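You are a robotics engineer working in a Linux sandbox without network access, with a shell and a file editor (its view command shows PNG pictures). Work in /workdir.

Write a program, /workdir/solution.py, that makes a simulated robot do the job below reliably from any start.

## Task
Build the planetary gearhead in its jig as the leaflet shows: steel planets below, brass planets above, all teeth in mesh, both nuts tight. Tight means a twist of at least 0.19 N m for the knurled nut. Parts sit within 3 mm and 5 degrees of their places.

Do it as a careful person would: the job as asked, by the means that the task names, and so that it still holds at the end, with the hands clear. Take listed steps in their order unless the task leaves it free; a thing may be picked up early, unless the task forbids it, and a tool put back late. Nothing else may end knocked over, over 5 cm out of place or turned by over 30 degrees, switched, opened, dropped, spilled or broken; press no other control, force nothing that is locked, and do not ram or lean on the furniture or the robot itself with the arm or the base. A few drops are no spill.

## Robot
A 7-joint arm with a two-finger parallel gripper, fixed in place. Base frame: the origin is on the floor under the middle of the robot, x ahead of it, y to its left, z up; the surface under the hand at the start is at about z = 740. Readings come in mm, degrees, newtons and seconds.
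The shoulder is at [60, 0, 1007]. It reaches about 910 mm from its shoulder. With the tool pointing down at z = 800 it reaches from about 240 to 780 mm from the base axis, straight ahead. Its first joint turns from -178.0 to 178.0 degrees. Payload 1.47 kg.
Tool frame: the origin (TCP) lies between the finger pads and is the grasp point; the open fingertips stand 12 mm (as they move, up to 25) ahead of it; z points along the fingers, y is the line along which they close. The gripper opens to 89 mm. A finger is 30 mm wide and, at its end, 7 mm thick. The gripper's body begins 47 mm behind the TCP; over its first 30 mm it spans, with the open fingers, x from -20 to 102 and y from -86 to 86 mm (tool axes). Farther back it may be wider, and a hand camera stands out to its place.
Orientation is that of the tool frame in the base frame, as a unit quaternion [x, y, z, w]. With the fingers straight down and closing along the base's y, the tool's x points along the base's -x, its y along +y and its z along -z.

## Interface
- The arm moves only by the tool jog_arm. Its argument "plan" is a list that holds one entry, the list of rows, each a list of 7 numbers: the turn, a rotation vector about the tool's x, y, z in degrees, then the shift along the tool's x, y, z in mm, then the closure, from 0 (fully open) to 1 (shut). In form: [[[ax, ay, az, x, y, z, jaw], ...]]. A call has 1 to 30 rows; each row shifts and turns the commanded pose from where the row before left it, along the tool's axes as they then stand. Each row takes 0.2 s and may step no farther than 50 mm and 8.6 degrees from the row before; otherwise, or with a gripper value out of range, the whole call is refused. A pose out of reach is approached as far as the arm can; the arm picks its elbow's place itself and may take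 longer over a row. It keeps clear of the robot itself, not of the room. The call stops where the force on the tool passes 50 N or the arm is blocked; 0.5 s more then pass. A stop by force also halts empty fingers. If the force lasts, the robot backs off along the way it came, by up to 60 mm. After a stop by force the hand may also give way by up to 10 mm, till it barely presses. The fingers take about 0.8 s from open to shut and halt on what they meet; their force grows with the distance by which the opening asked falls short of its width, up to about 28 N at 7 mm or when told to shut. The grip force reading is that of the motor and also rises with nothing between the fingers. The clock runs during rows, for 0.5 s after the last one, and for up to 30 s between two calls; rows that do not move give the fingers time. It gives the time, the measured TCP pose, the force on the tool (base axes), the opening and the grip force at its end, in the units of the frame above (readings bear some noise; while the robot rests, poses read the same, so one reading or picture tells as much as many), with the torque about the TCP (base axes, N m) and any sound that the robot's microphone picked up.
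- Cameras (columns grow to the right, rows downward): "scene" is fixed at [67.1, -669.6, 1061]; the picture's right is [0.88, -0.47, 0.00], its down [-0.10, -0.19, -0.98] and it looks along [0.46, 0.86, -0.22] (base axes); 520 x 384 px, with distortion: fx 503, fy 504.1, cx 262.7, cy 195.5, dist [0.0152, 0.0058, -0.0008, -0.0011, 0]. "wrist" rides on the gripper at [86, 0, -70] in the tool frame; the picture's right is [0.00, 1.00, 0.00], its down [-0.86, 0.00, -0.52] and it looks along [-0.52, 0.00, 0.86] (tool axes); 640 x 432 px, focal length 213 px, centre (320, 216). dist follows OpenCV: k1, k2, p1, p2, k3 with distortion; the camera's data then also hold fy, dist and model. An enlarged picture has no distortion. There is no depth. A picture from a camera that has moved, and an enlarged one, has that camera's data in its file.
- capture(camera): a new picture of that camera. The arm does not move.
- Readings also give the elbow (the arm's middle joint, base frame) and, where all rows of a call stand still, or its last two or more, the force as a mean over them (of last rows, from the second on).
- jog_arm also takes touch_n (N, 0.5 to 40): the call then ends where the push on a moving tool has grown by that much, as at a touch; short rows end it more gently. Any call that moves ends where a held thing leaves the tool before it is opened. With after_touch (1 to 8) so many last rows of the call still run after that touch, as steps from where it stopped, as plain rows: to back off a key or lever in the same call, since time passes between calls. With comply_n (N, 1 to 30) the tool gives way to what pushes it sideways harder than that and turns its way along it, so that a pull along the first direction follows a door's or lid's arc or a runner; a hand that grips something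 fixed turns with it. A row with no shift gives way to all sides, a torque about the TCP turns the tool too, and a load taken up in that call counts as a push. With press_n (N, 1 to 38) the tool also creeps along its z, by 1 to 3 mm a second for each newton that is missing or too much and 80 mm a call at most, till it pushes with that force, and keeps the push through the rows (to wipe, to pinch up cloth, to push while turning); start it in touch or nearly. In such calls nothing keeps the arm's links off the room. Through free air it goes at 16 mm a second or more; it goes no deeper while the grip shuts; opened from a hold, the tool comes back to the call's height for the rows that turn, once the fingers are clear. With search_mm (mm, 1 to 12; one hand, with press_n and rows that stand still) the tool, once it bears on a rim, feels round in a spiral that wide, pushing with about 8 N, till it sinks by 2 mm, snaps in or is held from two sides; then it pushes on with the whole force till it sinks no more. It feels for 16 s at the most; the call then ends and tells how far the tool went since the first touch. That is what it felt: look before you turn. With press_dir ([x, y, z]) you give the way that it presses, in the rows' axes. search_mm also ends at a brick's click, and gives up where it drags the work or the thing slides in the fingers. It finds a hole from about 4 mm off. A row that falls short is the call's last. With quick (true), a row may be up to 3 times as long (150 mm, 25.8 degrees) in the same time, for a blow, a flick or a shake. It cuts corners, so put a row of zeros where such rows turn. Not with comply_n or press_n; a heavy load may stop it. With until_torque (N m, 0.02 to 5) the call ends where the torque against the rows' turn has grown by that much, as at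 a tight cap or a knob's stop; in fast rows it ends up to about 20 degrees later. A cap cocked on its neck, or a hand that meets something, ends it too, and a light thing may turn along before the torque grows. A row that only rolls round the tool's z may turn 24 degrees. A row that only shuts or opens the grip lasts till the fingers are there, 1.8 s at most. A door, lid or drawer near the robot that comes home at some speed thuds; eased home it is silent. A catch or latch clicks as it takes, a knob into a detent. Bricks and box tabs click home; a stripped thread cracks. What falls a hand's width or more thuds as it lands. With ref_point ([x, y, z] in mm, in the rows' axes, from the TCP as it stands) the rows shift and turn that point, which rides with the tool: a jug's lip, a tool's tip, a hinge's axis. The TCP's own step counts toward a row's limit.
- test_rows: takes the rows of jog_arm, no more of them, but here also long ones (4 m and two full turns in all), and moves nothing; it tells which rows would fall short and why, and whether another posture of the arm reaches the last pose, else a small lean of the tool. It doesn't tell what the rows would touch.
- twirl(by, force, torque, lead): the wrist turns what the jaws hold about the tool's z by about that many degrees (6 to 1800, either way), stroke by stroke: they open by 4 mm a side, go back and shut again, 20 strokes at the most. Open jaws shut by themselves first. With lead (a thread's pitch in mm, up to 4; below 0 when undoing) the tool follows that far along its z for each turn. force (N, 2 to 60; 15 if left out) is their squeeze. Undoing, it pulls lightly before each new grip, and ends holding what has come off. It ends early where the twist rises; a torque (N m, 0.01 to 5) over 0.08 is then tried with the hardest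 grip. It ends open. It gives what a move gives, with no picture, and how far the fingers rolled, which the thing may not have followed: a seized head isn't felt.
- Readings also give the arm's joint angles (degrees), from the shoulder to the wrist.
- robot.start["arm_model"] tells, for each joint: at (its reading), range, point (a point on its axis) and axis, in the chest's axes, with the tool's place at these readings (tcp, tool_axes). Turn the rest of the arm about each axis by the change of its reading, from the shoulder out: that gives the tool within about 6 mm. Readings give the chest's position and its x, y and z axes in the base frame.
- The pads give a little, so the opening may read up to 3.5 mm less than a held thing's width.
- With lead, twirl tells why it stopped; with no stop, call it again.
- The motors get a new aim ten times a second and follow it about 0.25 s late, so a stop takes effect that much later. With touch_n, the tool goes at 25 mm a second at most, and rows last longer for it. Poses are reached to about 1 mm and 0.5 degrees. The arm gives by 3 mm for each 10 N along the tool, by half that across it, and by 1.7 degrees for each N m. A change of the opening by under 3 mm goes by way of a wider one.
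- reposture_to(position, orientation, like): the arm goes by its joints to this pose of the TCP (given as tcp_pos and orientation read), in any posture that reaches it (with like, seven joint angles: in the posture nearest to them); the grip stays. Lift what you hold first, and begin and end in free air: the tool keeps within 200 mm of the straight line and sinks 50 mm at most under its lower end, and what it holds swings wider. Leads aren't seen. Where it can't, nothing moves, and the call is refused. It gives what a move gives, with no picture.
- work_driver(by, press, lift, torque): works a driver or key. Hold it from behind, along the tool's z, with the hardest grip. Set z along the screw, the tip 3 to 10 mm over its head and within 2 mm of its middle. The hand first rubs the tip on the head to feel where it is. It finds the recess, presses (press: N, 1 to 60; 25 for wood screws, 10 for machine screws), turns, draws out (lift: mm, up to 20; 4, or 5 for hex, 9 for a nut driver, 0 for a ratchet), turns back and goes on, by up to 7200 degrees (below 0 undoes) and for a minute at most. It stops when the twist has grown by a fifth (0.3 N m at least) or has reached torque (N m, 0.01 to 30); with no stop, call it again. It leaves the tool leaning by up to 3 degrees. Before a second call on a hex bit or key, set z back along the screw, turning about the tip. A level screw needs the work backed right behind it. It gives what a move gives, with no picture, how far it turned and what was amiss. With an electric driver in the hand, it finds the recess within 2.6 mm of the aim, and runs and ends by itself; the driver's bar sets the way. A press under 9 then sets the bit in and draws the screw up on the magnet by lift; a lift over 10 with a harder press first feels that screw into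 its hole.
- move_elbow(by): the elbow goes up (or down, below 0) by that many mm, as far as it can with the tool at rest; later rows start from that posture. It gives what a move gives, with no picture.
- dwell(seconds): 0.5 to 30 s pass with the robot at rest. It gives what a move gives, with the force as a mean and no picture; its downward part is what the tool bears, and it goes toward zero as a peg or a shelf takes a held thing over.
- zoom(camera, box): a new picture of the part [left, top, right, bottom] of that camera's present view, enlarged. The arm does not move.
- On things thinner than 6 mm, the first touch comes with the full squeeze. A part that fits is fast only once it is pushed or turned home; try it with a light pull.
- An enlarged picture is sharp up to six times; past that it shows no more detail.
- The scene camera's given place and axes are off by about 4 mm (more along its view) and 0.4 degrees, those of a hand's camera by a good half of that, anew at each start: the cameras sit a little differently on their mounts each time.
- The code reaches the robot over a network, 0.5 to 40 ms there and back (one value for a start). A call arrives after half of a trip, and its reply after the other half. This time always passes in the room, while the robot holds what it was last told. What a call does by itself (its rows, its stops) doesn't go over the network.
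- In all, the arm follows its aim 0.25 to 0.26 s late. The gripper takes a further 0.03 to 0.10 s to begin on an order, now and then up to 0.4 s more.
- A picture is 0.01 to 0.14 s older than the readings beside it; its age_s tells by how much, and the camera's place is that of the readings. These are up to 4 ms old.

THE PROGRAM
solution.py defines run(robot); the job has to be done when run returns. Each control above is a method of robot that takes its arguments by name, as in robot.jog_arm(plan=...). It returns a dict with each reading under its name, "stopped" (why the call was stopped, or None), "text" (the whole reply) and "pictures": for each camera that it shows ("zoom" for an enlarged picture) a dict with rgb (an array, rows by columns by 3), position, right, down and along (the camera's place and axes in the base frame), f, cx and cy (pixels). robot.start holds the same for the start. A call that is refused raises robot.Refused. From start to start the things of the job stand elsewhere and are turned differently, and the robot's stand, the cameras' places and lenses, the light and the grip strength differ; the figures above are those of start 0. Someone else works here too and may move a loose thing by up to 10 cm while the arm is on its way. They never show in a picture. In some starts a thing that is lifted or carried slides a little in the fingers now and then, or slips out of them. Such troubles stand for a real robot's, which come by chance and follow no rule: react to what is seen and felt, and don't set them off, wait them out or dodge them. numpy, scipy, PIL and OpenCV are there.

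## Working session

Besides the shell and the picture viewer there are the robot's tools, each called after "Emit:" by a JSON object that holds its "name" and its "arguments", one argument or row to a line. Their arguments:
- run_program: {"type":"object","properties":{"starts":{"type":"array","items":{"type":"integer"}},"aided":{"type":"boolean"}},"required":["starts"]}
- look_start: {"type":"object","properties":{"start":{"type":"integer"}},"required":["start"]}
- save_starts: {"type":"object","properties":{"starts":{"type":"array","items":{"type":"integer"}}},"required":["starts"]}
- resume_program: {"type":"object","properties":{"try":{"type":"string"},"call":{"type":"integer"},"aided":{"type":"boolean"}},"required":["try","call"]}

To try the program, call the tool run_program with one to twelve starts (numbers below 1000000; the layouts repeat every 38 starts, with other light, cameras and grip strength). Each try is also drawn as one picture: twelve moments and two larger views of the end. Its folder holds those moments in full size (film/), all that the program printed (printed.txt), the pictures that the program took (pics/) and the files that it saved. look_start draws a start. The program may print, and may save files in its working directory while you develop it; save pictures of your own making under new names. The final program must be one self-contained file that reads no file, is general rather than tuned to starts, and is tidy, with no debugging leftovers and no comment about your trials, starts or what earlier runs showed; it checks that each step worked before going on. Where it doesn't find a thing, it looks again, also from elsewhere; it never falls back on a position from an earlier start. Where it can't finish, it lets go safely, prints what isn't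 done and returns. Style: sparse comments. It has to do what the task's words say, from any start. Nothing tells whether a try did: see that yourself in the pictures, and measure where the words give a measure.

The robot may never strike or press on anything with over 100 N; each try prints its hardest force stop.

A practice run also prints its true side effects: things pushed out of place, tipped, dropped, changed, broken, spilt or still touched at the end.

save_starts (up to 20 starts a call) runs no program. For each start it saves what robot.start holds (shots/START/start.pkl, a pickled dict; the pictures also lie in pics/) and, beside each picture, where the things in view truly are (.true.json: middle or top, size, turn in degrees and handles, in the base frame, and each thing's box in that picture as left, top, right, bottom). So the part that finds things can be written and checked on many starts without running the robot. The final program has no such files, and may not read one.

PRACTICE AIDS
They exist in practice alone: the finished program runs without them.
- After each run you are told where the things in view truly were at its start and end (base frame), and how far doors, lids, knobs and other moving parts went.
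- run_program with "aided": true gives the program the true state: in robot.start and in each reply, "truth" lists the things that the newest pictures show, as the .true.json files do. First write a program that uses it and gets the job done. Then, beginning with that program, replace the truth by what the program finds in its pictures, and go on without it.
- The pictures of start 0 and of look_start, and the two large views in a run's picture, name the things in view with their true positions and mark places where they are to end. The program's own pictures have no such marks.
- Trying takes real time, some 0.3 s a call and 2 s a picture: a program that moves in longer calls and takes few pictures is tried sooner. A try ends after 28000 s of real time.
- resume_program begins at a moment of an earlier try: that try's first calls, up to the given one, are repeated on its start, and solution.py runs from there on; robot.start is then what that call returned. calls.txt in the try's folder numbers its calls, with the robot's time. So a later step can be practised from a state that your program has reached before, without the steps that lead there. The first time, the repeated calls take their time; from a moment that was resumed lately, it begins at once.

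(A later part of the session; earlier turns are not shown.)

View /tmp/a.png

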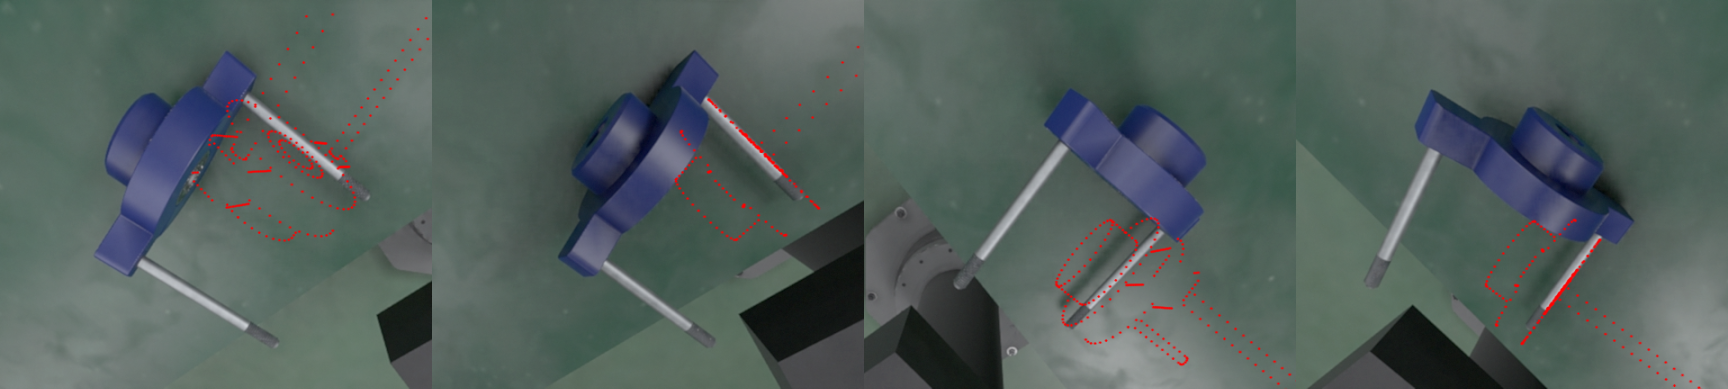

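```bash
cd /workdir; ls; ls dev; wc -l dev/*.py; cat dev/build.sh
```

```text
__pycache__
dev
dev_bak_015
dev_bak_017
pics
runs
shots
solution.py
start0
a_vision.py
b_arm.py
b_find.py
b_parts.py
base0.py
build.sh
c_task.py
calls.py
d18.py
drops.py
geo.py
lib.py
mont.py
show.py
t1.py
t2.py
t3.py
t4.py
t5.py
t6.py
test_any.py
undef.py
z_log.py
   405 dev/a_vision.py
   228 dev/b_arm.py
   352 dev/b_find.py
   233 dev/b_parts.py
    48 dev/base0.py
   811 dev/c_task.py
    15 dev/calls.py
     3 dev/d18.py
    18 dev/drops.py
    52 dev/geo.py
    29 dev/lib.py
     9 dev/mont.py
    37 dev/show.py
   122 dev/t1.py
   208 dev/t2.py
   231 dev/t3.py
    16 dev/t4.py
   143 dev/t5.py
    43 dev/t6.py
    27 dev/test_any.py
    20 dev/undef.py
    59 dev/z_log.py
  3109 total
#!/bin/bash
# usage: build.sh taskfile [run_dir call]
cd /workdir
{ cat dev/a_vision.py dev/b_arm.py dev/b_parts.py dev/b_find.py ${1:-dev/c_task.py}; if [ -n "$2" ]; then echo "REPLAY = ('$(ls -d /workdir/runs/$2*)/log.pkl', $3)"; else echo "REPLAY = None"; fi; cat dev/z_log.py; } > solution.py
python3 -m py_compile solution.py
```

```bash
cd /workdir; cat dev/c_task.py
```

```text
# ---------------------------------------------------------------- the work cell

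THINGS = PARTS + (STAND,)
FOOT = SHOULDER * [1, 1, 0] + UP * BENCH_Z
WALL_LEVELS = BENCH_Z + np.arange(4, 130, 10)


def risk(room):
    return float(np.exp(-room / 2.0))


def near(points, centre, radius=150.0):
    return points[np.linalg.norm((points - centre)[:, :2], axis=1) < radius]


def with_walls(points):
    """The points of upper surfaces, and more beneath them."""
    cells = [np.unique(np.round(points[points[:, 2] > z + 2, :2] / 3), axis=0) * 3 for z in WALL_LEVELS]
    return np.vstack([points] + [np.c_[xy, np.full(len(xy), z)] for xy, z in zip(cells, WALL_LEVELS)])


def apart(a, b):
    return float(np.linalg.norm((a - b)[:2]))


class Cell:
    """Keeps track of the things on the bench and moves the hand among them."""

    def __init__(self, robot):
        self.robot, self.arm, self.ground = robot, Arm(robot), Ground()
        self.jig = None
        self.loose, self.built, self.memory = [], [], []
        self.part = self.hold = None
        self.lost, self.failed, self.mirages = {}, [], []
        self.turns = itertools.cycle((90, -90, 0))

    @property
    def bench(self):
        return self.jig.p[2] if self.jig else BENCH_Z

    @property
    def stud_top(self):
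        return self.bench + 26 + HOUSING.height

    def obstacles(self, *without):
        return np.vstack([self.ground.tall] + [p.tops for p in self.loose + self.built if p not in without])

    def safe_heights(self, aims, floor=0.0):
        """For each aim, the least height at which the hand and what it holds are clear of everything."""
        arm, opening = self.arm, OPEN * (1 - self.arm.jaw)
        boxes = hand_boxes(0, max(opening, arm.gap))
        boxes[0, 4] = tip_ahead(min(opening, arm.gap) if self.part is None else arm.gap)
        if self.part:
            body = self.hold.pose.apply(self.part.kind.body.points)
            boxes = np.vstack([boxes, [body[:, 0].min() - 3, body[:, 0].max() + 3, -1,
                                       np.abs(body[:, 1]).max() + 3, body[:, 2].max() + 1]])
        points, heights = self.obstacles(), []
        for aim in aims:
            local, z = near(points, aim.p, 280), self.bench + floor + 12 + aim.p[2] - lowest(aim, boxes)
            while clearance(aim.at_height(z), boxes, local) < 12 and z < BENCH_Z + 320:
                z += 5
            heights.append(z)
        return np.array(heights)

    def safe_height(self, aim):
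        return self.safe_heights([aim])[0]

    def check_grip(self):
        arm, part = self.arm, self.part
        if part:
            part.pose = arm.pose * self.hold.pose
        if part and arm.gap < self.hold.width - 2.5:
            arm.run(arm.still(4))
            if arm.gap > 2.5:
                raise Trouble(f'the {part.kind.label} has shifted in the fingers')
            self.lost[part.kind], self.part = part.middle, None
            raise Trouble(f'the {part.kind.label} slipped out of the fingers')

    def travel(self, aim):
        """Goes to the aim over all that is or may have been put in the way; a part is carried low and calmly."""
        arm, start = self.arm, self.arm.aim
        way, turn = apart(aim.p, start.p), abs(aim.heading - start.heading) + np.linalg.norm(aim.lean - start.lean)
        floor = max([p.kind.height for p in self.loose] + [0]) if way > 60 else 0
        stops = [start.toward(aim, t) for t in np.linspace(0, 1, int(np.hypot(way / 22, turn / 7.5)) + 2)]
        z = self.safe_heights(stops, floor)
        if self.part:
            z = np.max([z, np.r_[z[1:], aim.p[2]], np.r_[start.p[2], z[:-1]]], axis=0)
            z = np.minimum(np.maximum.accumulate(z), np.maximum.accumulate(z[::-1])[::-1])
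            arm.move(*[a.at_height(h).pulled_in() for a, h in zip(stops, z)], aim, step=25)
        else:
            arm.move(*[a.at_height(max(z.max(), a.p[2])).pulled_in() for a in (start, aim)], aim)
            if 'left the tool' in arm.stopped:
                return self.travel(aim)
        self.check_grip()
        if np.linalg.norm(arm.pose.p - aim.p) > 12:
            raise Trouble(f'the arm fell short of its aim ({arm.stopped})')

    def rise(self):
        """Goes up and draws in, clear of everything."""
        arm, turn = self.arm, azimuth(self.arm.aim.p)
        z = max(self.safe_height(arm.aim), arm.aim.p[2], self.stud_top + 40)
        heading = turn + np.clip(arm.aim.heading - turn, -120, 120)
        arm.move(arm.aim.at_height(z).pulled_in(), Aim(FOOT + polar(450, turn, 290), heading))

    def view_from(self, point, heading, height, back=0.0, side=0.0, roll=0.0):
        if abs(self.arm.joints[2]) > 32 and not self.part:
            self.rise()
            self.arm.unwind(self.arm.aim)
            note('unwound', self.arm.joints)
        aim = Aim([0, 0, 0], heading, polar(roll, heading))
        eye = point + rot(aim.lean) @ rot_z(heading) @ [back, side, height]
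        aim = aim.shifted(eye - aim.R @ CAMERA).pulled_in()
        while self.safe_height(aim) > BENCH_Z + 200 and aim.stretch() > 500:
            aim = aim.shifted(polar(-15, azimuth(aim.p)))
        self.travel(aim.at_height(max(aim.p[2], self.safe_height(aim))).pulled_in())

    def two_views(self, point, height, radius, turn=0.0):
        heading = azimuth(point) + wrap(np.clip(self.arm.aim.heading - azimuth(point), -120, 120) + turn, 241)
        first, views = np.sign((self.arm.pose.p - point) @ polar(1, heading + 90)) or 1, []
        for side in (first, -first):
            self.view_from(point, heading, height, 0.5 * radius, 0.22 * height * side)
            views.append(self.arm.look(point, radius))
        return views

    def four_views(self, point, radius):
        """Beside the jig they are taken from over its corners, so that the stack hides little."""
        height = max(190, 2.4 * radius)
        if apart(point, self.jig.p) > 70:
            return self.two_views(point, height, radius) + self.two_views(point, height, radius, 90)
        views, out = [], max(0.22 * height, 0.8 * radius)
        first = azimuth(point) + 90 + wrap(self.jig.yaw - azimuth(point) - 90, 90)
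        for heading in sorted((first, first - 180), key=lambda h: abs(h - self.arm.aim.heading)):
            for side in (out, -out):
                self.view_from(point, heading, height, out, side)
                views.append(self.arm.look(point, radius))
        return views

    def sweep(self):
        """Pictures of the whole bench, each time with the hand turned another way."""
        views, turn = [], next(self.turns)
        for bearing in np.linspace(45, -45, 7) * (1 if self.arm.pose.p[1] > 0 else -1):
            aim = Aim([0, 0, 0], bearing + turn)
            aim = aim.shifted(FOOT + polar(540, bearing, 330) + polar(50, bearing + turn) - aim.R @ CAMERA)
            if not views:
                if self.jig:
                    self.rise()
                self.arm.unwind(aim)
            if np.linalg.norm(self.arm.pose.p - aim.p) > 10:
                self.travel(aim)
            views += [self.arm.look(FOOT + polar(r, bearing), 145) for r in (395, 690)]
        self.ground.add(views)
        return views

    def find_jig(self):
        """Finds the jig and, on its locators, the error of the camera's mount; then all loose things."""
        for _ in range(3):
            views = self.sweep()
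            found = sort_out(recognise(views, [JIG], BENCH_Z), views, {JIG: 1}, lambda p: p.fit)
            if not found:
                continue
            guess, close = found[0].pose, []
            top = guess.apply(UP * JIG_TOP)
            self.loose = [Part(HOUSING, guess.shifted([x, y, 0])) for x in (-90, 0, 90) for y in (-90, 0, 90)]
            for heading, *place in ((90, 175, 0, 0, 0), (90, 190, 86, 0, 20), (135, 260, 60, 0, 0),
                                    (30, 185, 40, 0, -20), (-30, 185, 40, 0, 20), (-90, 175, 0, 0, 0),
                                    (-135, 260, 100, 0, 0), (-90, 190, 86, 0, -20)):
                self.view_from(top, heading, *place)
                close.append(self.arm.look(top, 62))
            guess = judge(Part(JIG, guess), close[:1], reaches=(5, 3, 2, 1.2)).pose
            jig, mount, count, error = calibrate(close, guess, np.zeros(6))
            note('jig', jig.p, jig.yaw, mount, count, error)
            self.loose = []
            if count >= 12 and error < 0.3:
                self.jig, self.arm.mount, self.built = jig, mount, [Part(JIG, jig)]
                for view in views:
                    view.correct(mount)
                return self.take_stock(views)
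            self.rise()
        raise Trouble('the jig was not found')

    def missing(self, kind):
        return kind.count - sum(p.kind is kind for p in self.loose + self.built + [self.part] if p)

    def rank(self, part):
        """The fit, raised or lowered by what close looks at that spot have shown."""
        credit = sum(c for kind, face, c in self.memory if kind is part.kind and np.linalg.norm(face - part.face) < 8)
        return min(part.fit, 1.0) + 0.1 * part.fit + float(np.clip(credit, -0.6, 0.4))

    def take_stock(self, views):
        """Brings the list of loose things up to date with a sweep, or with a close pair of views."""
        close = len(views) == 2
        counts = {k: k.count - sum(p.kind is k for p in self.built + [self.part] if p) for k in THINGS}
        kinds = [k for k in THINGS if counts[k] > 0]
        unseen = [p for p in self.loose if (close or p.astray) and not (close and all(shows(v, p) for v in views))]
        expected = [p for p in self.loose if p not in unseen]

        def choose(guesses):
            free = [p for p in guesses if not any(
                apart(p.face, q.face) < 150 and q.clashes(p, min(views, key=lambda v: apart(v.camera.p, p.face)))
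                for q in self.built)]
            self.loose = sort_out(free + unseen, views, counts, lambda p: self.rank(p) - 0.3 * (p in unseen))
            return guesses

        guesses = choose(recognise(views, kinds, self.bench, [judge(p, views) for p in expected]))
        doubtful = [k for k in kinds if sum(p.kind is k and (p.fit > 0.65 or p in unseen) for p in self.loose) < counts[k]]
        if doubtful:
            choose(recognise(views, doubtful, self.bench + 8, guesses, True))
        if close:
            seen = [p for p in self.loose if p not in unseen]
            self.memory += [(p.kind, p.face, 0.3) for p in seen if p.fit > 0.8]
            self.memory += [(p.kind, p.face, -0.4) for p in expected
                            if not any(q.kind is p.kind and apart(p.face, q.face) < 8 for q in seen)]
        note('stock', len(self.loose), [k.name for k in doubtful], ' '.join('%s %.2f%s' % (p.kind.name[:3], p.fit, '*' * p.astray) for p in self.loose if p not in unseen))
        for p in self.loose:
            if p not in unseen and close:
                keep_fit('stock', p.kind.name, views[-1], p.pose)

    def scan(self, kind, spot, span):
        """Guesses, the best first, at a part that may lie any way up and on other things."""
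        views, out = self.four_views(spot, span + 0.7 * kind.radius + 6), []
        guesses = recognise_any_way(views, kind, span, Relief(self.loose + self.built, spot, self.bench))
        for part in guesses:
            part.fit -= 0.2 * sum(k is kind and np.linalg.norm(at - part.middle) < 8 for k, at in self.mirages)
        for part in sorted(guesses, key=lambda p: -p.fit):
            if part.fit > 0.45 and all(np.linalg.norm(p.middle - part.middle) > 10 for p in out):
                standing_free = not part.fallen and part.pose.p[2] < self.bench + 2.5
                erect = Part(kind, upright([*part.pose.p[:2], self.bench], part.pose.yaw))
                out.append(Part(kind, judge(erect, views).pose, part.fit) if standing_free else part)
        note('scan', kind.name, spot, span, *['| %s tilt %d fit %.2f' % (p.middle, p.pose.tilt, p.fit) for p in out[:4]])
        for part in out[:1]:
            keep_fit('scan', kind.name, views[-1], part.pose)
        return out[:3]

    def likely_spots(self, kind, views, wide):
        """Where to scan, and how widely: at strangers on the bench, and on big things near where the part was lost."""
        hint, widest = self.lost.get(kind), 80 - 0.9 * kind.body.size
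        strangers = self.ground.strangers(views, self.loose + self.built, kind)[:3]
        spots = [(spot, 20 + 0.7 * kind.body.size) for spot in strangers]
        if hint is not None and apart(hint, self.jig.p) < (250 if wide else 110):
            spots.insert(0 if apart(hint, self.jig.p) < 60 and not wide else len(spots), (self.jig.p + UP * 45, widest))
        if hint is not None and wide:
            things = sorted((p for p in self.loose if p.kind.radius > 20), key=lambda p: apart(p.pose.p, hint))
            spots += [(p.tops.mean(0), min(p.kind.radius, widest)) for p in things[:3]]
        return spots

    def search(self, kind):
        """Looks for a missing part where it was lost, then all over the bench; returns it if only a scan finds it."""
        hint, found = self.lost.get(kind), []
        for wide in (True,) if hint is None else (False, True):
            views = self.sweep() if wide else self.two_views(
                np.r_[hint[:2], self.bench + 60 * (apart(hint, self.jig.p) < 70)], 280, 130)
            self.take_stock(views)
            if not self.missing(kind):
                return None
            spots = self.likely_spots(kind, views, wide)
            while spots:
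                spot, span = spots.pop(0)
                guesses = self.scan(kind, spot, span)
                if span > 45:
                    spots[:0] = [(p.middle, 14) for p in guesses]
                    continue
                found += guesses[:1]
                if guesses and guesses[0].fit > 0.75:
                    return self.adopt(guesses)
        return self.adopt(found)

    def adopt(self, guesses):
        part = max((p for p in guesses if p.fit > 0.58), key=lambda p: p.fit, default=None)
        self.loose += [part] if part else []
        return part

    def locate(self, kind):
        """A freshly seen loose part of that kind; a missing one is looked for first."""
        def choose(parts):
            return max(parts, key=lambda p: 200 * min(p.fit, 0.8) - apart(p.pose.p, self.jig.p), default=None)

        unsure = [p for p in self.loose if p.kind is kind and p.astray]
        self.lost.update({kind: p.middle for p in unsure})
        self.loose = [p for p in self.loose if p not in unsure]
        for attempt in range(5):
            part = self.search(kind) if self.missing(kind) else None
            if part:
                return part
            if not self.missing(kind):
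                self.lost.pop(kind, None)
            part = choose([p for p in self.loose if p.kind is kind])
            if not part:
                continue
            views = self.two_views(part.pose.p, 250, 85, 70 * (attempt > 0))
< truncated lines 290-500 >
...t.pose, astray=True) if part.fallen else Part(part.kind, erect))

    def fetch(self, kind, target, slack):
        """Picks up a part of that kind; returns the target, turned to suit the grip."""
        for moves in range(5):
            part = self.locate(kind)
            if not part.astray:
                grip, turned_target, cost = self.direct_grip(part, target, slack)
                if cost < (1.0 if moves < 3 else np.inf):
                    self.pick(part, grip, kind.width)
                    return turned_target
            self.make_room(part)
        raise Trouble(f'the {kind.label} could not be gripped')

    def feel_in(self, target):
        """From a stop short of the seat: gives way to the chamfers under a light push, then feels round."""
        arm = self.arm
        for options in ({'comply_n': 1}, {'search_mm': 2}):
            height = self.height_over(target)
            if 'search_mm' in options and apart(self.part.pose.p, target.p) > 0.8:
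                above = self.tool_for(target.shifted(UP * (height + 3)))
                arm.glide(arm.aim.shifted(UP * 3))
                arm.settle(above)
                arm.glide(above.shifted(-UP * (height + 8)), step=2, comply=2, touch_n=4)
            for _ in range(4):
                if self.height_over(target) < 1.8:
                    return self.in_hand()
                height = self.height_over(target)
                arm.press(6, 2 if 'search_mm' in options else 10, **options)
                note('press', options, self.height_over(target), self.part.pose.p - target.p, arm.force, arm.stopped[17:50])
                if self.height_over(target) > height - 2 and arm.force[2] > 3:
                    break
                options = {'comply_n': 1}

    def insert(self, target, rise):
        """Lowers the held part into its place; rise: the height over it at which the part is still free."""
        arm, kind = self.arm, self.part.kind
        for twist in {MIDDLE: (0, 0, 12), SUN: (0, 0, 12), RING: (0, 0.5, -0.5)}.get(kind, (0, 0)):
            place = target * upright([0, 0, 0], twist)
            clear = max(rise, self.stud_top + 3 - kind.face - place.p[2]) if self.built[1:] else rise
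            self.travel(self.tool_for(place.shifted(UP * clear)))
            self.in_hand()
            above = self.tool_for(place.shifted(UP * rise))
            arm.settle(above)
            note('above', arm.pose.p - above.p, above.lean)
            arm.glide(above.shifted(-UP * (rise + 5)), step=3, comply=2, touch_n=5)
            note('insert', kind.name, self.height_over(place), self.part.pose.p - place.p, arm.force, arm.stopped[17:50])
            if self.height_over(place) > 1.8:
                self.feel_in(place)
            if self.height_over(place) < 3.0 and apart(self.part.pose.p, place.p) < 5:
                return
            self.lift()
        raise Trouble(f'the {kind.label} would not go in')


# ---------------------------------------------------------------- the job

THREAD = 5.3
TIGHT = 0.21


def leeway(kind):
    """How far a part may seem below and above its place; a nut counts anywhere on its thread."""
    return (-THREAD - 3.5, 3.0) if kind is NUT else (-3.5, 2.0)


def in_place(part, target):
    (low, high), off = leeway(part.kind), part.pose.p - target.p
    return low < off[2] < high and apart(off, 0) < 4 and part.pose.tilt < 4.5


class Job(Hand):
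    def __init__(self, robot):
        super().__init__(robot)
        self.base = self.carrier = None
        self.planets = {}

    def level(self, z, turn=0.0):
        return self.base * upright(UP * z, turn)

    def pin_pose(self, i):
        """Where a planet goes, turned so that its teeth will meet those of the ring."""
        carrier, turn = self.carrier, self.carrier.pose.yaw - self.base.yaw
        return upright(carrier.pose.apply(polar(PIN_RADIUS, 120 * i, carrier.kind.face)), self.base.yaw - 2 * turn)

    def sun_pose(self, z):
        """The place between the planets, turned so that the teeth meet their gaps."""
        poses = [p.pose for p in self.planets.values()]
        middle = np.mean([p.p for p in poses], axis=0)
        turns = [2 * np.degrees(np.arctan2(*(p.p - middle)[1::-1])) - p.yaw + 15 for p in poses]
        turn = np.degrees(np.angle(np.exp(12j * np.radians(turns)).sum())) / 12
        note('sun pose', middle - self.base.p, wrap(np.array(turns) - self.base.yaw, 30))
        return upright([*middle[:2], self.base.p[2] + z], turn)

    def middle_pose(self):
        pose = self.sun_pose(8.6)
        return upright(pose.p, self.base.yaw + 21 + wrap(pose.yaw - 15 - self.base.yaw - 21, 30))

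    def measure_stage(self, views, *pins):
        """The top carrier and its planets, which turn and shift a little whenever they are touched."""
        carrier = self.carrier
        shape = carrier_shape(carrier.kind.face, [*self.planets, *pins])
        seed = upright([*self.base.p[:2], carrier.pose.p[2]], carrier.pose.yaw)
        fits = [refine(shape, views, best_of(shape, views, shifted(turned(start, 9, 1.5), 2, 0.4), 0.16),
                       (50, 50, 0.3, 1, 1, 50), (0.5, 0.35, 0.35))
                for start in (seed, best_of(shape, views, turned(seed, 58, 2), 0.6))]
        pose, fit = fits[fits[1][1] > 1.1 * fits[0][1]]
        if fit > 0.25:
            carrier.pose = Pose([*pose.p[:2], carrier.pose.p[2]], pose.R)
        keep_fit('stage', carrier.kind.name, views[-1], carrier.pose)
        for i, planet in self.planets.items():
            pose = best_of(planet.kind.shape, views, turned(self.pin_pose(i), 15, 2))
            planet.pose = refine(planet.kind.shape, views, pose, STANDING, (0.5, 0.35))[0]
            keep_fit('stage', planet.kind.name, views[-1], planet.pose)
        note('stage', carrier.face - self.base.p, 'yaw', carrier.pose.yaw - self.base.yaw, 'tilt', carrier.pose.tilt, 'fit', fit)

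    def view_stack(self, z, turn=0.0):
        return self.two_views(np.r_[self.jig.p[:2], z], 175, 50 + 6 * (z > self.stud_top), turn)

    def inspect(self, kind, target):
        """The part as seen in its place, or None."""
        for turn in (0, 90):
            views = self.view_stack(target.p[2] + kind.face, turn)
            if kind in (STEEL, BRASS):
                pin = min(range(3), key=lambda i: apart(self.pin_pose(i).p, target.p))
                self.measure_stage(views, pin)
                target = self.pin_pose(pin)
            elif kind is RING:
                self.measure_stage(views)
            pose = target
            for span, step, heights in ((2.4, 0.4, [0]), (1.2, 0.4, np.arange(leeway(kind)[0] + 0.5, 12))):
                spins = turned(pose, min(kind.period / 2, 15 if kind.period < 180 else 2), 2)
                poses = [p.shifted(UP * z) for p in shifted([pose], span, step) for z in heights]
                pose = best_of(kind.shape, views, poses, 0.2)
                pose = best_of(kind.shape, views, [Pose(pose.p, p.R) for p in spins])
            sigma = (50, 50, 50, 1, 1, 50) if kind.period < 120 else FREE
            part = judge(Part(kind, pose), views, sigma, (0.8, 0.5, 0.35, 0.35))
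            keep_fit('placed', kind.name, views[-1], part.pose)
            note('inspect', kind.name, part.pose.p - target.p, 'yaw', wrap(part.pose.yaw - target.yaw), 'tilt', part.pose.tilt, 'fit', part.fit)
            if part.fit > 0.55 and in_place(part, target):
                return part
        return None

    def recover(self):
        """Frees the hand after a mishap."""
        for _ in range(3):
            try:
                return self.set_down() if self.part else None
            except Trouble as trouble:
                note('TROUBLE', trouble)
        if self.part:
            self.lost[self.part.kind] = self.part.middle
            self.release(8)

    def retrieve(self, kind, target):
        """Gets a lost part back onto the bench; returns it instead if it turns out to be in its place."""
        part = self.inspect(kind, target) if apart(self.lost[kind], target.p) < 15 else None
        part = part or self.locate(kind)
        if in_place(part, target):
            self.loose = [p for p in self.loose if p is not part]
            return Part(kind, part.pose)
        if part.astray:
            self.make_room(part)
        return None

    def mount(self, kind, target, rise, slack):
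        """Fetches a part and puts it in; returns it as seen there afterwards, or None."""
        target = self.fetch(kind, target, slack)
        self.insert(target, rise)
        screwed = kind is NUT and self.screw(target, 4)
        self.built.append(self.release(slack))
        self.lost[kind] = self.built[-1].middle
        try:
            return Part(kind, target) if screwed else self.inspect(kind, target)
        finally:
            self.built.pop()

    def put(self, kind, place, rise, slack=6):
        """Gets a part of that kind to where place() says, whatever goes wrong on the way."""
        for attempt in range(9):
            try:
                part = self.retrieve(kind, place()) if attempt and kind in self.lost else None
                if not part and attempt and self.carrier and kind not in (COVER, NUT):
                    self.measure_stage(self.view_stack(self.carrier.face[2] + 12, 90))
                part = part or self.mount(kind, place(), rise, slack)
                if part:
                    self.lost.pop(kind, None)
                    self.built.append(part)
                    return part
                note('TROUBLE not seen in place')
            except (Trouble, ValueError) as trouble:
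                note('TROUBLE', repr(trouble), __import__('traceback').format_exc() if isinstance(trouble, ValueError) else '')
                self.robot.capture(camera='scene')
                self.recover()
        raise Lost(f'the {kind.label} is not in its place')

    def stage(self, carrier, kind):
        """Puts three planets on the carrier, in the order that leaves the fingers most room."""
        def cost(order):
            total, points = 0.0, near(self.obstacles(), carrier.face, 130)
            for i in order:
                target = self.pin_pose(i)
                total += min(min(self.place_costs(kind, target, d, points, 4).values()) for d in (0, 3, -3, 6, -6))
                points = np.vstack([points, target.apply(kind.tops)])
            return total

        self.carrier, self.planets = carrier, {}
        for i in min(itertools.permutations(range(3)), key=cost):
            self.planets[i] = self.put(kind, lambda: self.pin_pose(i), 16, 4)

    def thread_top(self, side):
        return self.base * upright([side * STUD, 0, 53.3 + THREAD])

    def around(self, nut):
        """The hand upright about a nut, turned about as it is."""
        turn = azimuth(nut.p)
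        heading = turn + np.clip(self.arm.aim.heading - turn, -ROLL_LIMIT, ROLL_LIMIT)
        return Aim(nut.p + grip_of(NUT, 0).p, heading)

    def twirl(self, by):
        arm = self.arm
        arm.read(self.robot.twirl(by=by, force=15, torque=0.28, lead=float(np.sign(by))))
        arm.jaw = 1.0 if arm.gap < NUT.width + 3 else 1 - arm.gap / OPEN
        note('twirl', arm.pose.p - self.base.p, arm.gap, arm.reply['text'].split('chest axes')[1].split('\n')[1:])
        return arm.reply['fingers rolled']

    def screw(self, nut, calls):
        """Turns the nut between the fingers down; returns whether it came to a stop."""
        arm, rolled = self.arm, 0.0
        if self.part:
            arm.press(5, 6, comply_n=1)
        for _ in range(calls):
            rolled += abs(self.twirl(1800))
            if arm.stopped:
                return True
            height = max(nut.p[2] - rolled / 360, self.thread_top(1).p[2] - THREAD)
            aim = self.around(nut.shifted(UP * (height - nut.p[2])))
            if np.linalg.norm(aim.p - arm.pose.p) > 1.5:
                arm.settle(aim)
        return False

    def wring(self, nut):
        """Strokes with the hardest grip; returns whether the nut then bears the twist that counts as tight."""
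        arm = self.arm
        for stroke in range(10):
            arm.set_gap(NUT.width + 10)
            start = Aim(self.around(nut).p, azimuth(nut.p) + 40 - 7 * stroke)
            if abs(start.heading - arm.aim.heading) > 8:
                arm.move(start)
            arm.settle(start)
            arm.set_gap(0)
            arm.run([[0, 0, 6, 0, 0, 0, arm.jaw]] * 8, until_torque=TIGHT if stroke > 3 else 2 * TIGHT)
            note('wring', stroke, arm.gap, arm.pose.heading - start.heading, arm.reply['moment'], arm.stopped[:60])
            if 'torque' in arm.stopped:
                return True
        return False

    def tighten(self, side):
        """Makes sure that the nut is down on the cover and tight; one that has jammed high is first backed off."""
        arm, top = self.arm, self.thread_top(side)
        for attempt in range(3):
            nut = self.inspect(NUT, top)
            high = nut is not None and nut.pose.p[2] > top.p[2] - THREAD + 2.3
            place = top if high else top.shifted(-UP * THREAD)
            arm.jaw = 1 - (NUT.width + 10) / OPEN
            self.travel(self.around(place).backed(25))
            arm.settle(self.around(place).backed(15))
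            arm.glide(self.around(place), touch_n=5)
            if high:
                self.twirl(-400)
                if arm.jaw == 1.0:
                    arm.press(5, 10, comply_n=1)
            if high or attempt:
                self.screw(place, 4 if high else 1)
            tight = not high and self.wring(place)
            arm.set_gap(NUT.width + 12)
            arm.glide(arm.aim.backed(20), step=7)
            if tight:
                return True
        return False

    def build(self):
        self.find_jig()
        housing = self.put(HOUSING, lambda: self.jig.shifted(UP * 26), 22)
        self.base = upright(housing.pose.apply(UP * 28), housing.pose.yaw)
        self.stage(self.put(OUTPUT, lambda: self.level(-44.0, 24), 49), STEEL)
        self.put(RING, lambda: self.level(0), 72)
        self.stage(self.put(MIDDLE, self.middle_pose, 17), BRASS)
        self.put(RING, lambda: self.level(21.5), 51)
        self.put(SUN, lambda: self.sun_pose(29), 17)
        self.put(COVER, lambda: self.level(43), 29)
        for side in (1, -1)[:NUTS]:
            self.put(NUT, lambda: self.thread_top(side), 14, 0)
        if not all([self.tighten(side) for side in (1, -1)[:NUTS]]):
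            raise Lost('a nut did not bear the twist asked for')


NUTS = 2


def run(robot):
    job = Job(robot)
    try:
        job.build()
    except (Trouble, Lost, ValueError, robot.Refused) as trouble:
        note(__import__('traceback').format_exc())
        job.recover()
        left = [k.label for k in PARTS if sum(p.kind is k for p in job.built) < k.count]
        print(f'Not finished: {trouble}. Not built in: {", ".join(left) or "nothing"}. The nuts may not be tight.')
    job.rise()
```

```bash
cd /workdir; sed -n 288,505p dev/c_task.py
```

```text
                continue
            views = self.two_views(part.pose.p, 250, 85, 70 * (attempt > 0))
            self.ground.add(views)
            self.take_stock(views)
            part = choose([p for p in self.loose if p.kind is kind and all(shows(v, p) for v in views)])
            if part and part.fit < 0.75:
                self.loose.remove(part)
                part = self.adopt(self.scan(kind, part.middle, 14))
            if part:
                return part
        raise Lost(f'no {kind.label} was found')

    def free_spots(self, part):
        """Spots on the bench, the roomy ones near the part first."""
        spots = np.array([FOOT + polar(r, a) for r in range(360, 640, 20) for a in range(-42, 43, 3)])
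        spots = spots[spots[:, 0] > 400] * [1, 1, 0] + UP * self.bench
        room = cKDTree(self.obstacles()[:, :2]).query(spots[:, :2])[0] - part.kind.radius
        return spots[np.argsort(0.04 * np.linalg.norm(spots - part.middle, axis=1) - np.minimum(room, 55))]


# ---------------------------------------------------------------- handling

class Hand(Cell):
    """Picks parts up and puts them in place."""

    def place_costs(self, kind, target, offset, points, slack):
        boxes, out = hand_boxes(kind.width, kind.width + slack), {}
        for heading in kind.grips:
            aim = Aim.of(target * grip_of(kind, heading, offset))
            if aim.in_reach():
                out[heading] = (risk(clearance(aim, boxes, points)) + 0.004 * abs(offset)
                                + 2e-4 * abs(aim.heading - azimuth(aim.p)))
        return out

    def pick_cost(self, part, grip, points, width):
        aim, boxes = Aim.of(part.pose * grip), hand_boxes(width, width + 8)
        if not (aim.in_reach() and aim.backed(25).in_reach()) or lowest(aim, boxes) < self.bench + 0.3:
            return np.inf
        tried = sum(np.linalg.norm(aim.p - a.p) < 12 and abs(wrap(aim.heading - a.heading)) < 25 for a in self.failed)
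        return risk(clearance(aim, boxes, points) - 2) + 2e-4 * abs(aim.heading - azimuth(aim.p)) + 0.3 * tried

    def direct_grip(self, part, target, slack):
        """The grip that suits both the part's place and its target, that target turned to suit, and the pick's cost."""
        kind, points, options = part.kind, self.obstacles(part), []
        here, there = near(points, part.pose.p), near(points, target.p)
        for offset in (0, 3, -3, 6, -6) if kind in (STEEL, BRASS) else (0,):
            places = self.place_costs(kind, target, offset, there, slack)
            for heading in kind.grips:
                pick = self.pick_cost(part, grip_of(kind, heading, offset), here, kind.width)
                pick += 0.004 * abs(wrap(heading, 180)) * (kind.period == 180)
                options += [(pick + cost, cost - min(places.values()) + pick, heading, offset, h - heading)
                            for h, cost in places.items() if (h - heading) % kind.period == 0]
        total, avoidable, heading, offset, turn = min(options)
        note('plan', kind.name, total, avoidable, heading, offset, turn)
        return grip_of(kind, heading, offset), target * upright([0, 0, 0], turn), avoidable

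    def any_grip(self, part, points):
        """The best grip for just moving the part, its width and its cost; the hand leans to reach far."""
        kind, best, points = part.kind, (None, 0, np.inf), with_walls(points)
        for grip, width, cost in [] if part.fallen else upright_grips(part):
            stud = [part.pose.apply([-np.sign(grip.p[0]) * STUD, 0, 95])] * (width < kind.width)
            cost += self.pick_cost(part, grip, np.vstack([points, *stud]), width)
            best = min(best, (grip, width, cost), key=lambda option: option[2])
        for grip, width, cost in sorted(stray_grips(part), key=lambda option: option[2]) if part.astray else []:
            if cost < best[2]:
                cost += self.pick_cost(part, grip, points, width)
            if cost < best[2] and clearance(grip, hand_boxes(width + 4, width + 8), kind.body.points) > 0:
                best = grip, width, cost
        return best

    def make_room(self, part):
        """Stands the part on a free spot within reach, or first moves a neighbour that is in the fingers' way."""
        @functools.lru_cache(None)
        def best(p, *without):
            return self.any_grip(p, near(self.obstacles(p, *without), p.pose.p, 220))

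        options = [(best(part)[2], part)]
        if options[0][0] > 1.0:
            others = [p for p in self.loose if p is not part and p.kind is not STAND
                      and apart(p.pose.p, part.pose.p) < p.kind.radius + part.kind.radius + 45]
            options += [(best(p)[2] + best(part, p)[2] + 0.3, p) for p in others]
        part = min(options, key=lambda option: option[0])[1]
        grip, width, cost = best(part)
        if cost > 6:
            self.mirages.append((part.kind, part.middle))
            raise Trouble(f'the fingers cannot get at the {part.kind.label}')
        note('make room', part.kind.name, cost, Aim.of(part.pose * grip).heading, Aim.of(part.pose * grip).lean, grip.inverse().apply(part.kind.body.middle), standing(part.kind, grip.inverse()), width)
        self.pick(part, grip, width)
        self.set_down()

    def look_at(self, part):
        kind = part.kind
        if part.fallen:
            return self.arm.look(part.middle, kind.body.size + 8)
        if kind is SUN:
            return self.arm.look(part.pose.apply(UP * 21), 17)
        return self.arm.look(part.face, kind.radius + 5)

    def confirm(self, part):
        """A last look from just above, unless the stack hides the part from there."""
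        kind, view = part.kind, self.look_at(part)
        if part.astray and Relief(self.built, part.middle, self.bench).open_share(view, part.shape, part.pose) < 0.75:
            return
        pose, _ = refine(part.shape, [view], best_of(part.shape, [view], shifted([part.pose], 2, 0.5), 0.2))
        fit = crispness(part.shape, view, pose) / (kind.any_way if part.fallen else kind.usual)
        keep_fit('before', kind.name, view, pose)
        note('before', kind.name, pose.p, pose.p - part.pose.p, wrap(pose.yaw - part.pose.yaw), 'fit', fit)
        if fit < 0.4:
            self.mirages += [(kind, part.middle)] * part.astray
            raise Trouble(f'the {kind.label} is no longer where it was')
        if not part.fallen:
            part.pose = Pose(pose.p, part.pose.R) if kind is NUT else pose

    def pick(self, part, grip, width):
        arm, kind = self.arm, part.kind
        rise = tip_ahead(width) + 10 - grip.inverse().apply(kind.body.points)[:, 2].min()
        arm.jaw = 1 - (width + 8) / OPEN
        self.failed.append(Aim.of(part.pose * grip))
        self.travel(self.failed[-1].backed(rise))
        self.confirm(part)
        aim = Aim.of(part.pose * grip)
        arm.settle(aim.backed(min(rise, 25)))
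        arm.glide(aim, touch_n=5)
        if np.linalg.norm(arm.pose.p - aim.p) > 3.5:
            arm.glide(aim.backed(rise))
            raise Trouble(f'the fingers met something beside the {kind.label}')
        arm.set_gap(0)
        note('gripped', arm.pose.p - aim.p, arm.gap, arm.force)
        if abs(arm.gap - width) > 3:
            arm.set_gap(max(width, arm.gap) + 8)
            arm.glide(aim.backed(rise))
            raise Trouble(f'the grip on the {kind.label} failed')
        view = self.look_at(part)
        self.loose.remove(part)
        self.failed.pop()
        self.lost.pop(kind, None)
        self.part, self.hold = part, Hold(part, view, arm.gap)
        keep_fit('hand', kind.name, view, view.tool * self.hold.pose)
        note('hold', kind.name, self.hold.pose.p - (view.tool.inverse() * part.pose).p, self.hold.crisp / kind.usual)
        self.lift()

    def lift(self):
        """Draws the held part up gently: off the bench, or out of the stack and off the studs."""
        arm = self.arm
        self.check_grip()
        foot = self.part.pose.p
        if 20 < apart(foot, self.jig.p) < 60 and self.part.middle[2] < self.bench + JIG_TOP:
            arm.glide(arm.aim.shifted(UP * 4 + 7 * unit((foot - self.jig.p) * [1, 1, 0])), comply=3)
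        by = self.stud_top + 3 - foot[2] if self.built[1:] and apart(foot, self.jig.p) < 60 else 15
        if by > 1:
            arm.glide(arm.aim.shifted(UP * by), step=8, comply=30 if by == 15 else 3)
            self.check_grip()

    def in_hand(self):
        """Measures whether the part has slid or tipped in the fingers."""
        self.check_grip()
        view, old = self.look_at(self.part), self.hold.pose
        tipped = self.hold.update(view)
        keep_fit('hand', self.part.kind.name, view, view.tool * self.hold.pose)
        note('hand', self.part.kind.name, self.hold.pose.p - old.p, rotvec(self.hold.pose.R @ old.R.T), 'crisp', crispness(self.hold.shape, view, view.tool * self.hold.pose) / self.hold.crisp, 'gap', self.arm.gap)
        if tipped > 6:
            raise Trouble(f'the {self.part.kind.label} has tipped in the fingers')

    def tool_for(self, pose):
        return Aim.of(pose * self.hold.pose.inverse())

    def height_over(self, target):
        self.check_grip()
        return self.part.pose.p[2] - target.p[2]

    def release(self, slack):
        arm, part = self.arm, self.part
        if arm.gap < 2.5:
            self.check_grip()
        if arm.force[2] > 2.5:
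            arm.glide(arm.aim.shifted(UP * 0.25 * arm.force[2]))
        arm.set_gap(arm.gap + slack)
        self.part = None
        arm.glide(arm.aim.backed(20), step=7)
        return part

    def free_place(self):
        """An aim that stands the held part on a free spot. The hand pitches sideways, where the wrist has room."""
        arm, part, held = self.arm, self.part, self.hold.pose
        pitch, _, below = standing(part.kind, held)
        boxes, points = hand_boxes(arm.gap, arm.gap + 8), self.obstacles()
        now = np.clip(arm.aim.heading - azimuth(arm.aim.p), -120, 120)
        turns = [now] * int(abs(pitch) < 12) + sorted((90, -90), key=lambda turn: abs(turn - now))
        for spot, turn in itertools.product(self.free_spots(part), turns):
            aim = Aim.pitched(LEVEL, azimuth(spot) + turn, pitch)
            aim = aim.shifted(spot - (aim * held).apply(part.kind.body.middle))
            aim = aim.at_height(self.bench + max(below, aim.p[2] - lowest(aim, boxes)))
            if aim.in_reach() and clearance(aim, boxes, points) > 20:
                return aim
        raise Trouble('there is no free spot on the bench')

    def set_down(self):
        """Puts the held part on the bench, feeling for it."""
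        arm = self.arm
        self.hold.width = arm.gap
        self.lift()
        for _ in range(3):
            aim = self.free_place()
            self.travel(aim.shifted(UP * 30))
            arm.glide(aim.shifted(-UP * 10), step=4, touch_n=3)
            self.check_grip()
            note('set down', arm.pose.p - aim.p, aim.p, aim.heading, aim.lean, arm.joints)
            if arm.pose.p[2] < aim.p[2] + 9:
                break
            self.take_stock(self.two_views(self.part.middle, 250, 85))
        part = self.release(8)
        erect = upright([*part.pose.p[:2], self.bench], part.pose.yaw)
        self.loose.append(Part(part.kind, part.pose, astray=True) if part.fallen else Part(part.kind, erect))

    def fetch(self, kind, target, slack):
        """Picks up a part of that kind; returns the target, turned to suit the grip."""
        for moves in range(5):
            part = self.locate(kind)
```

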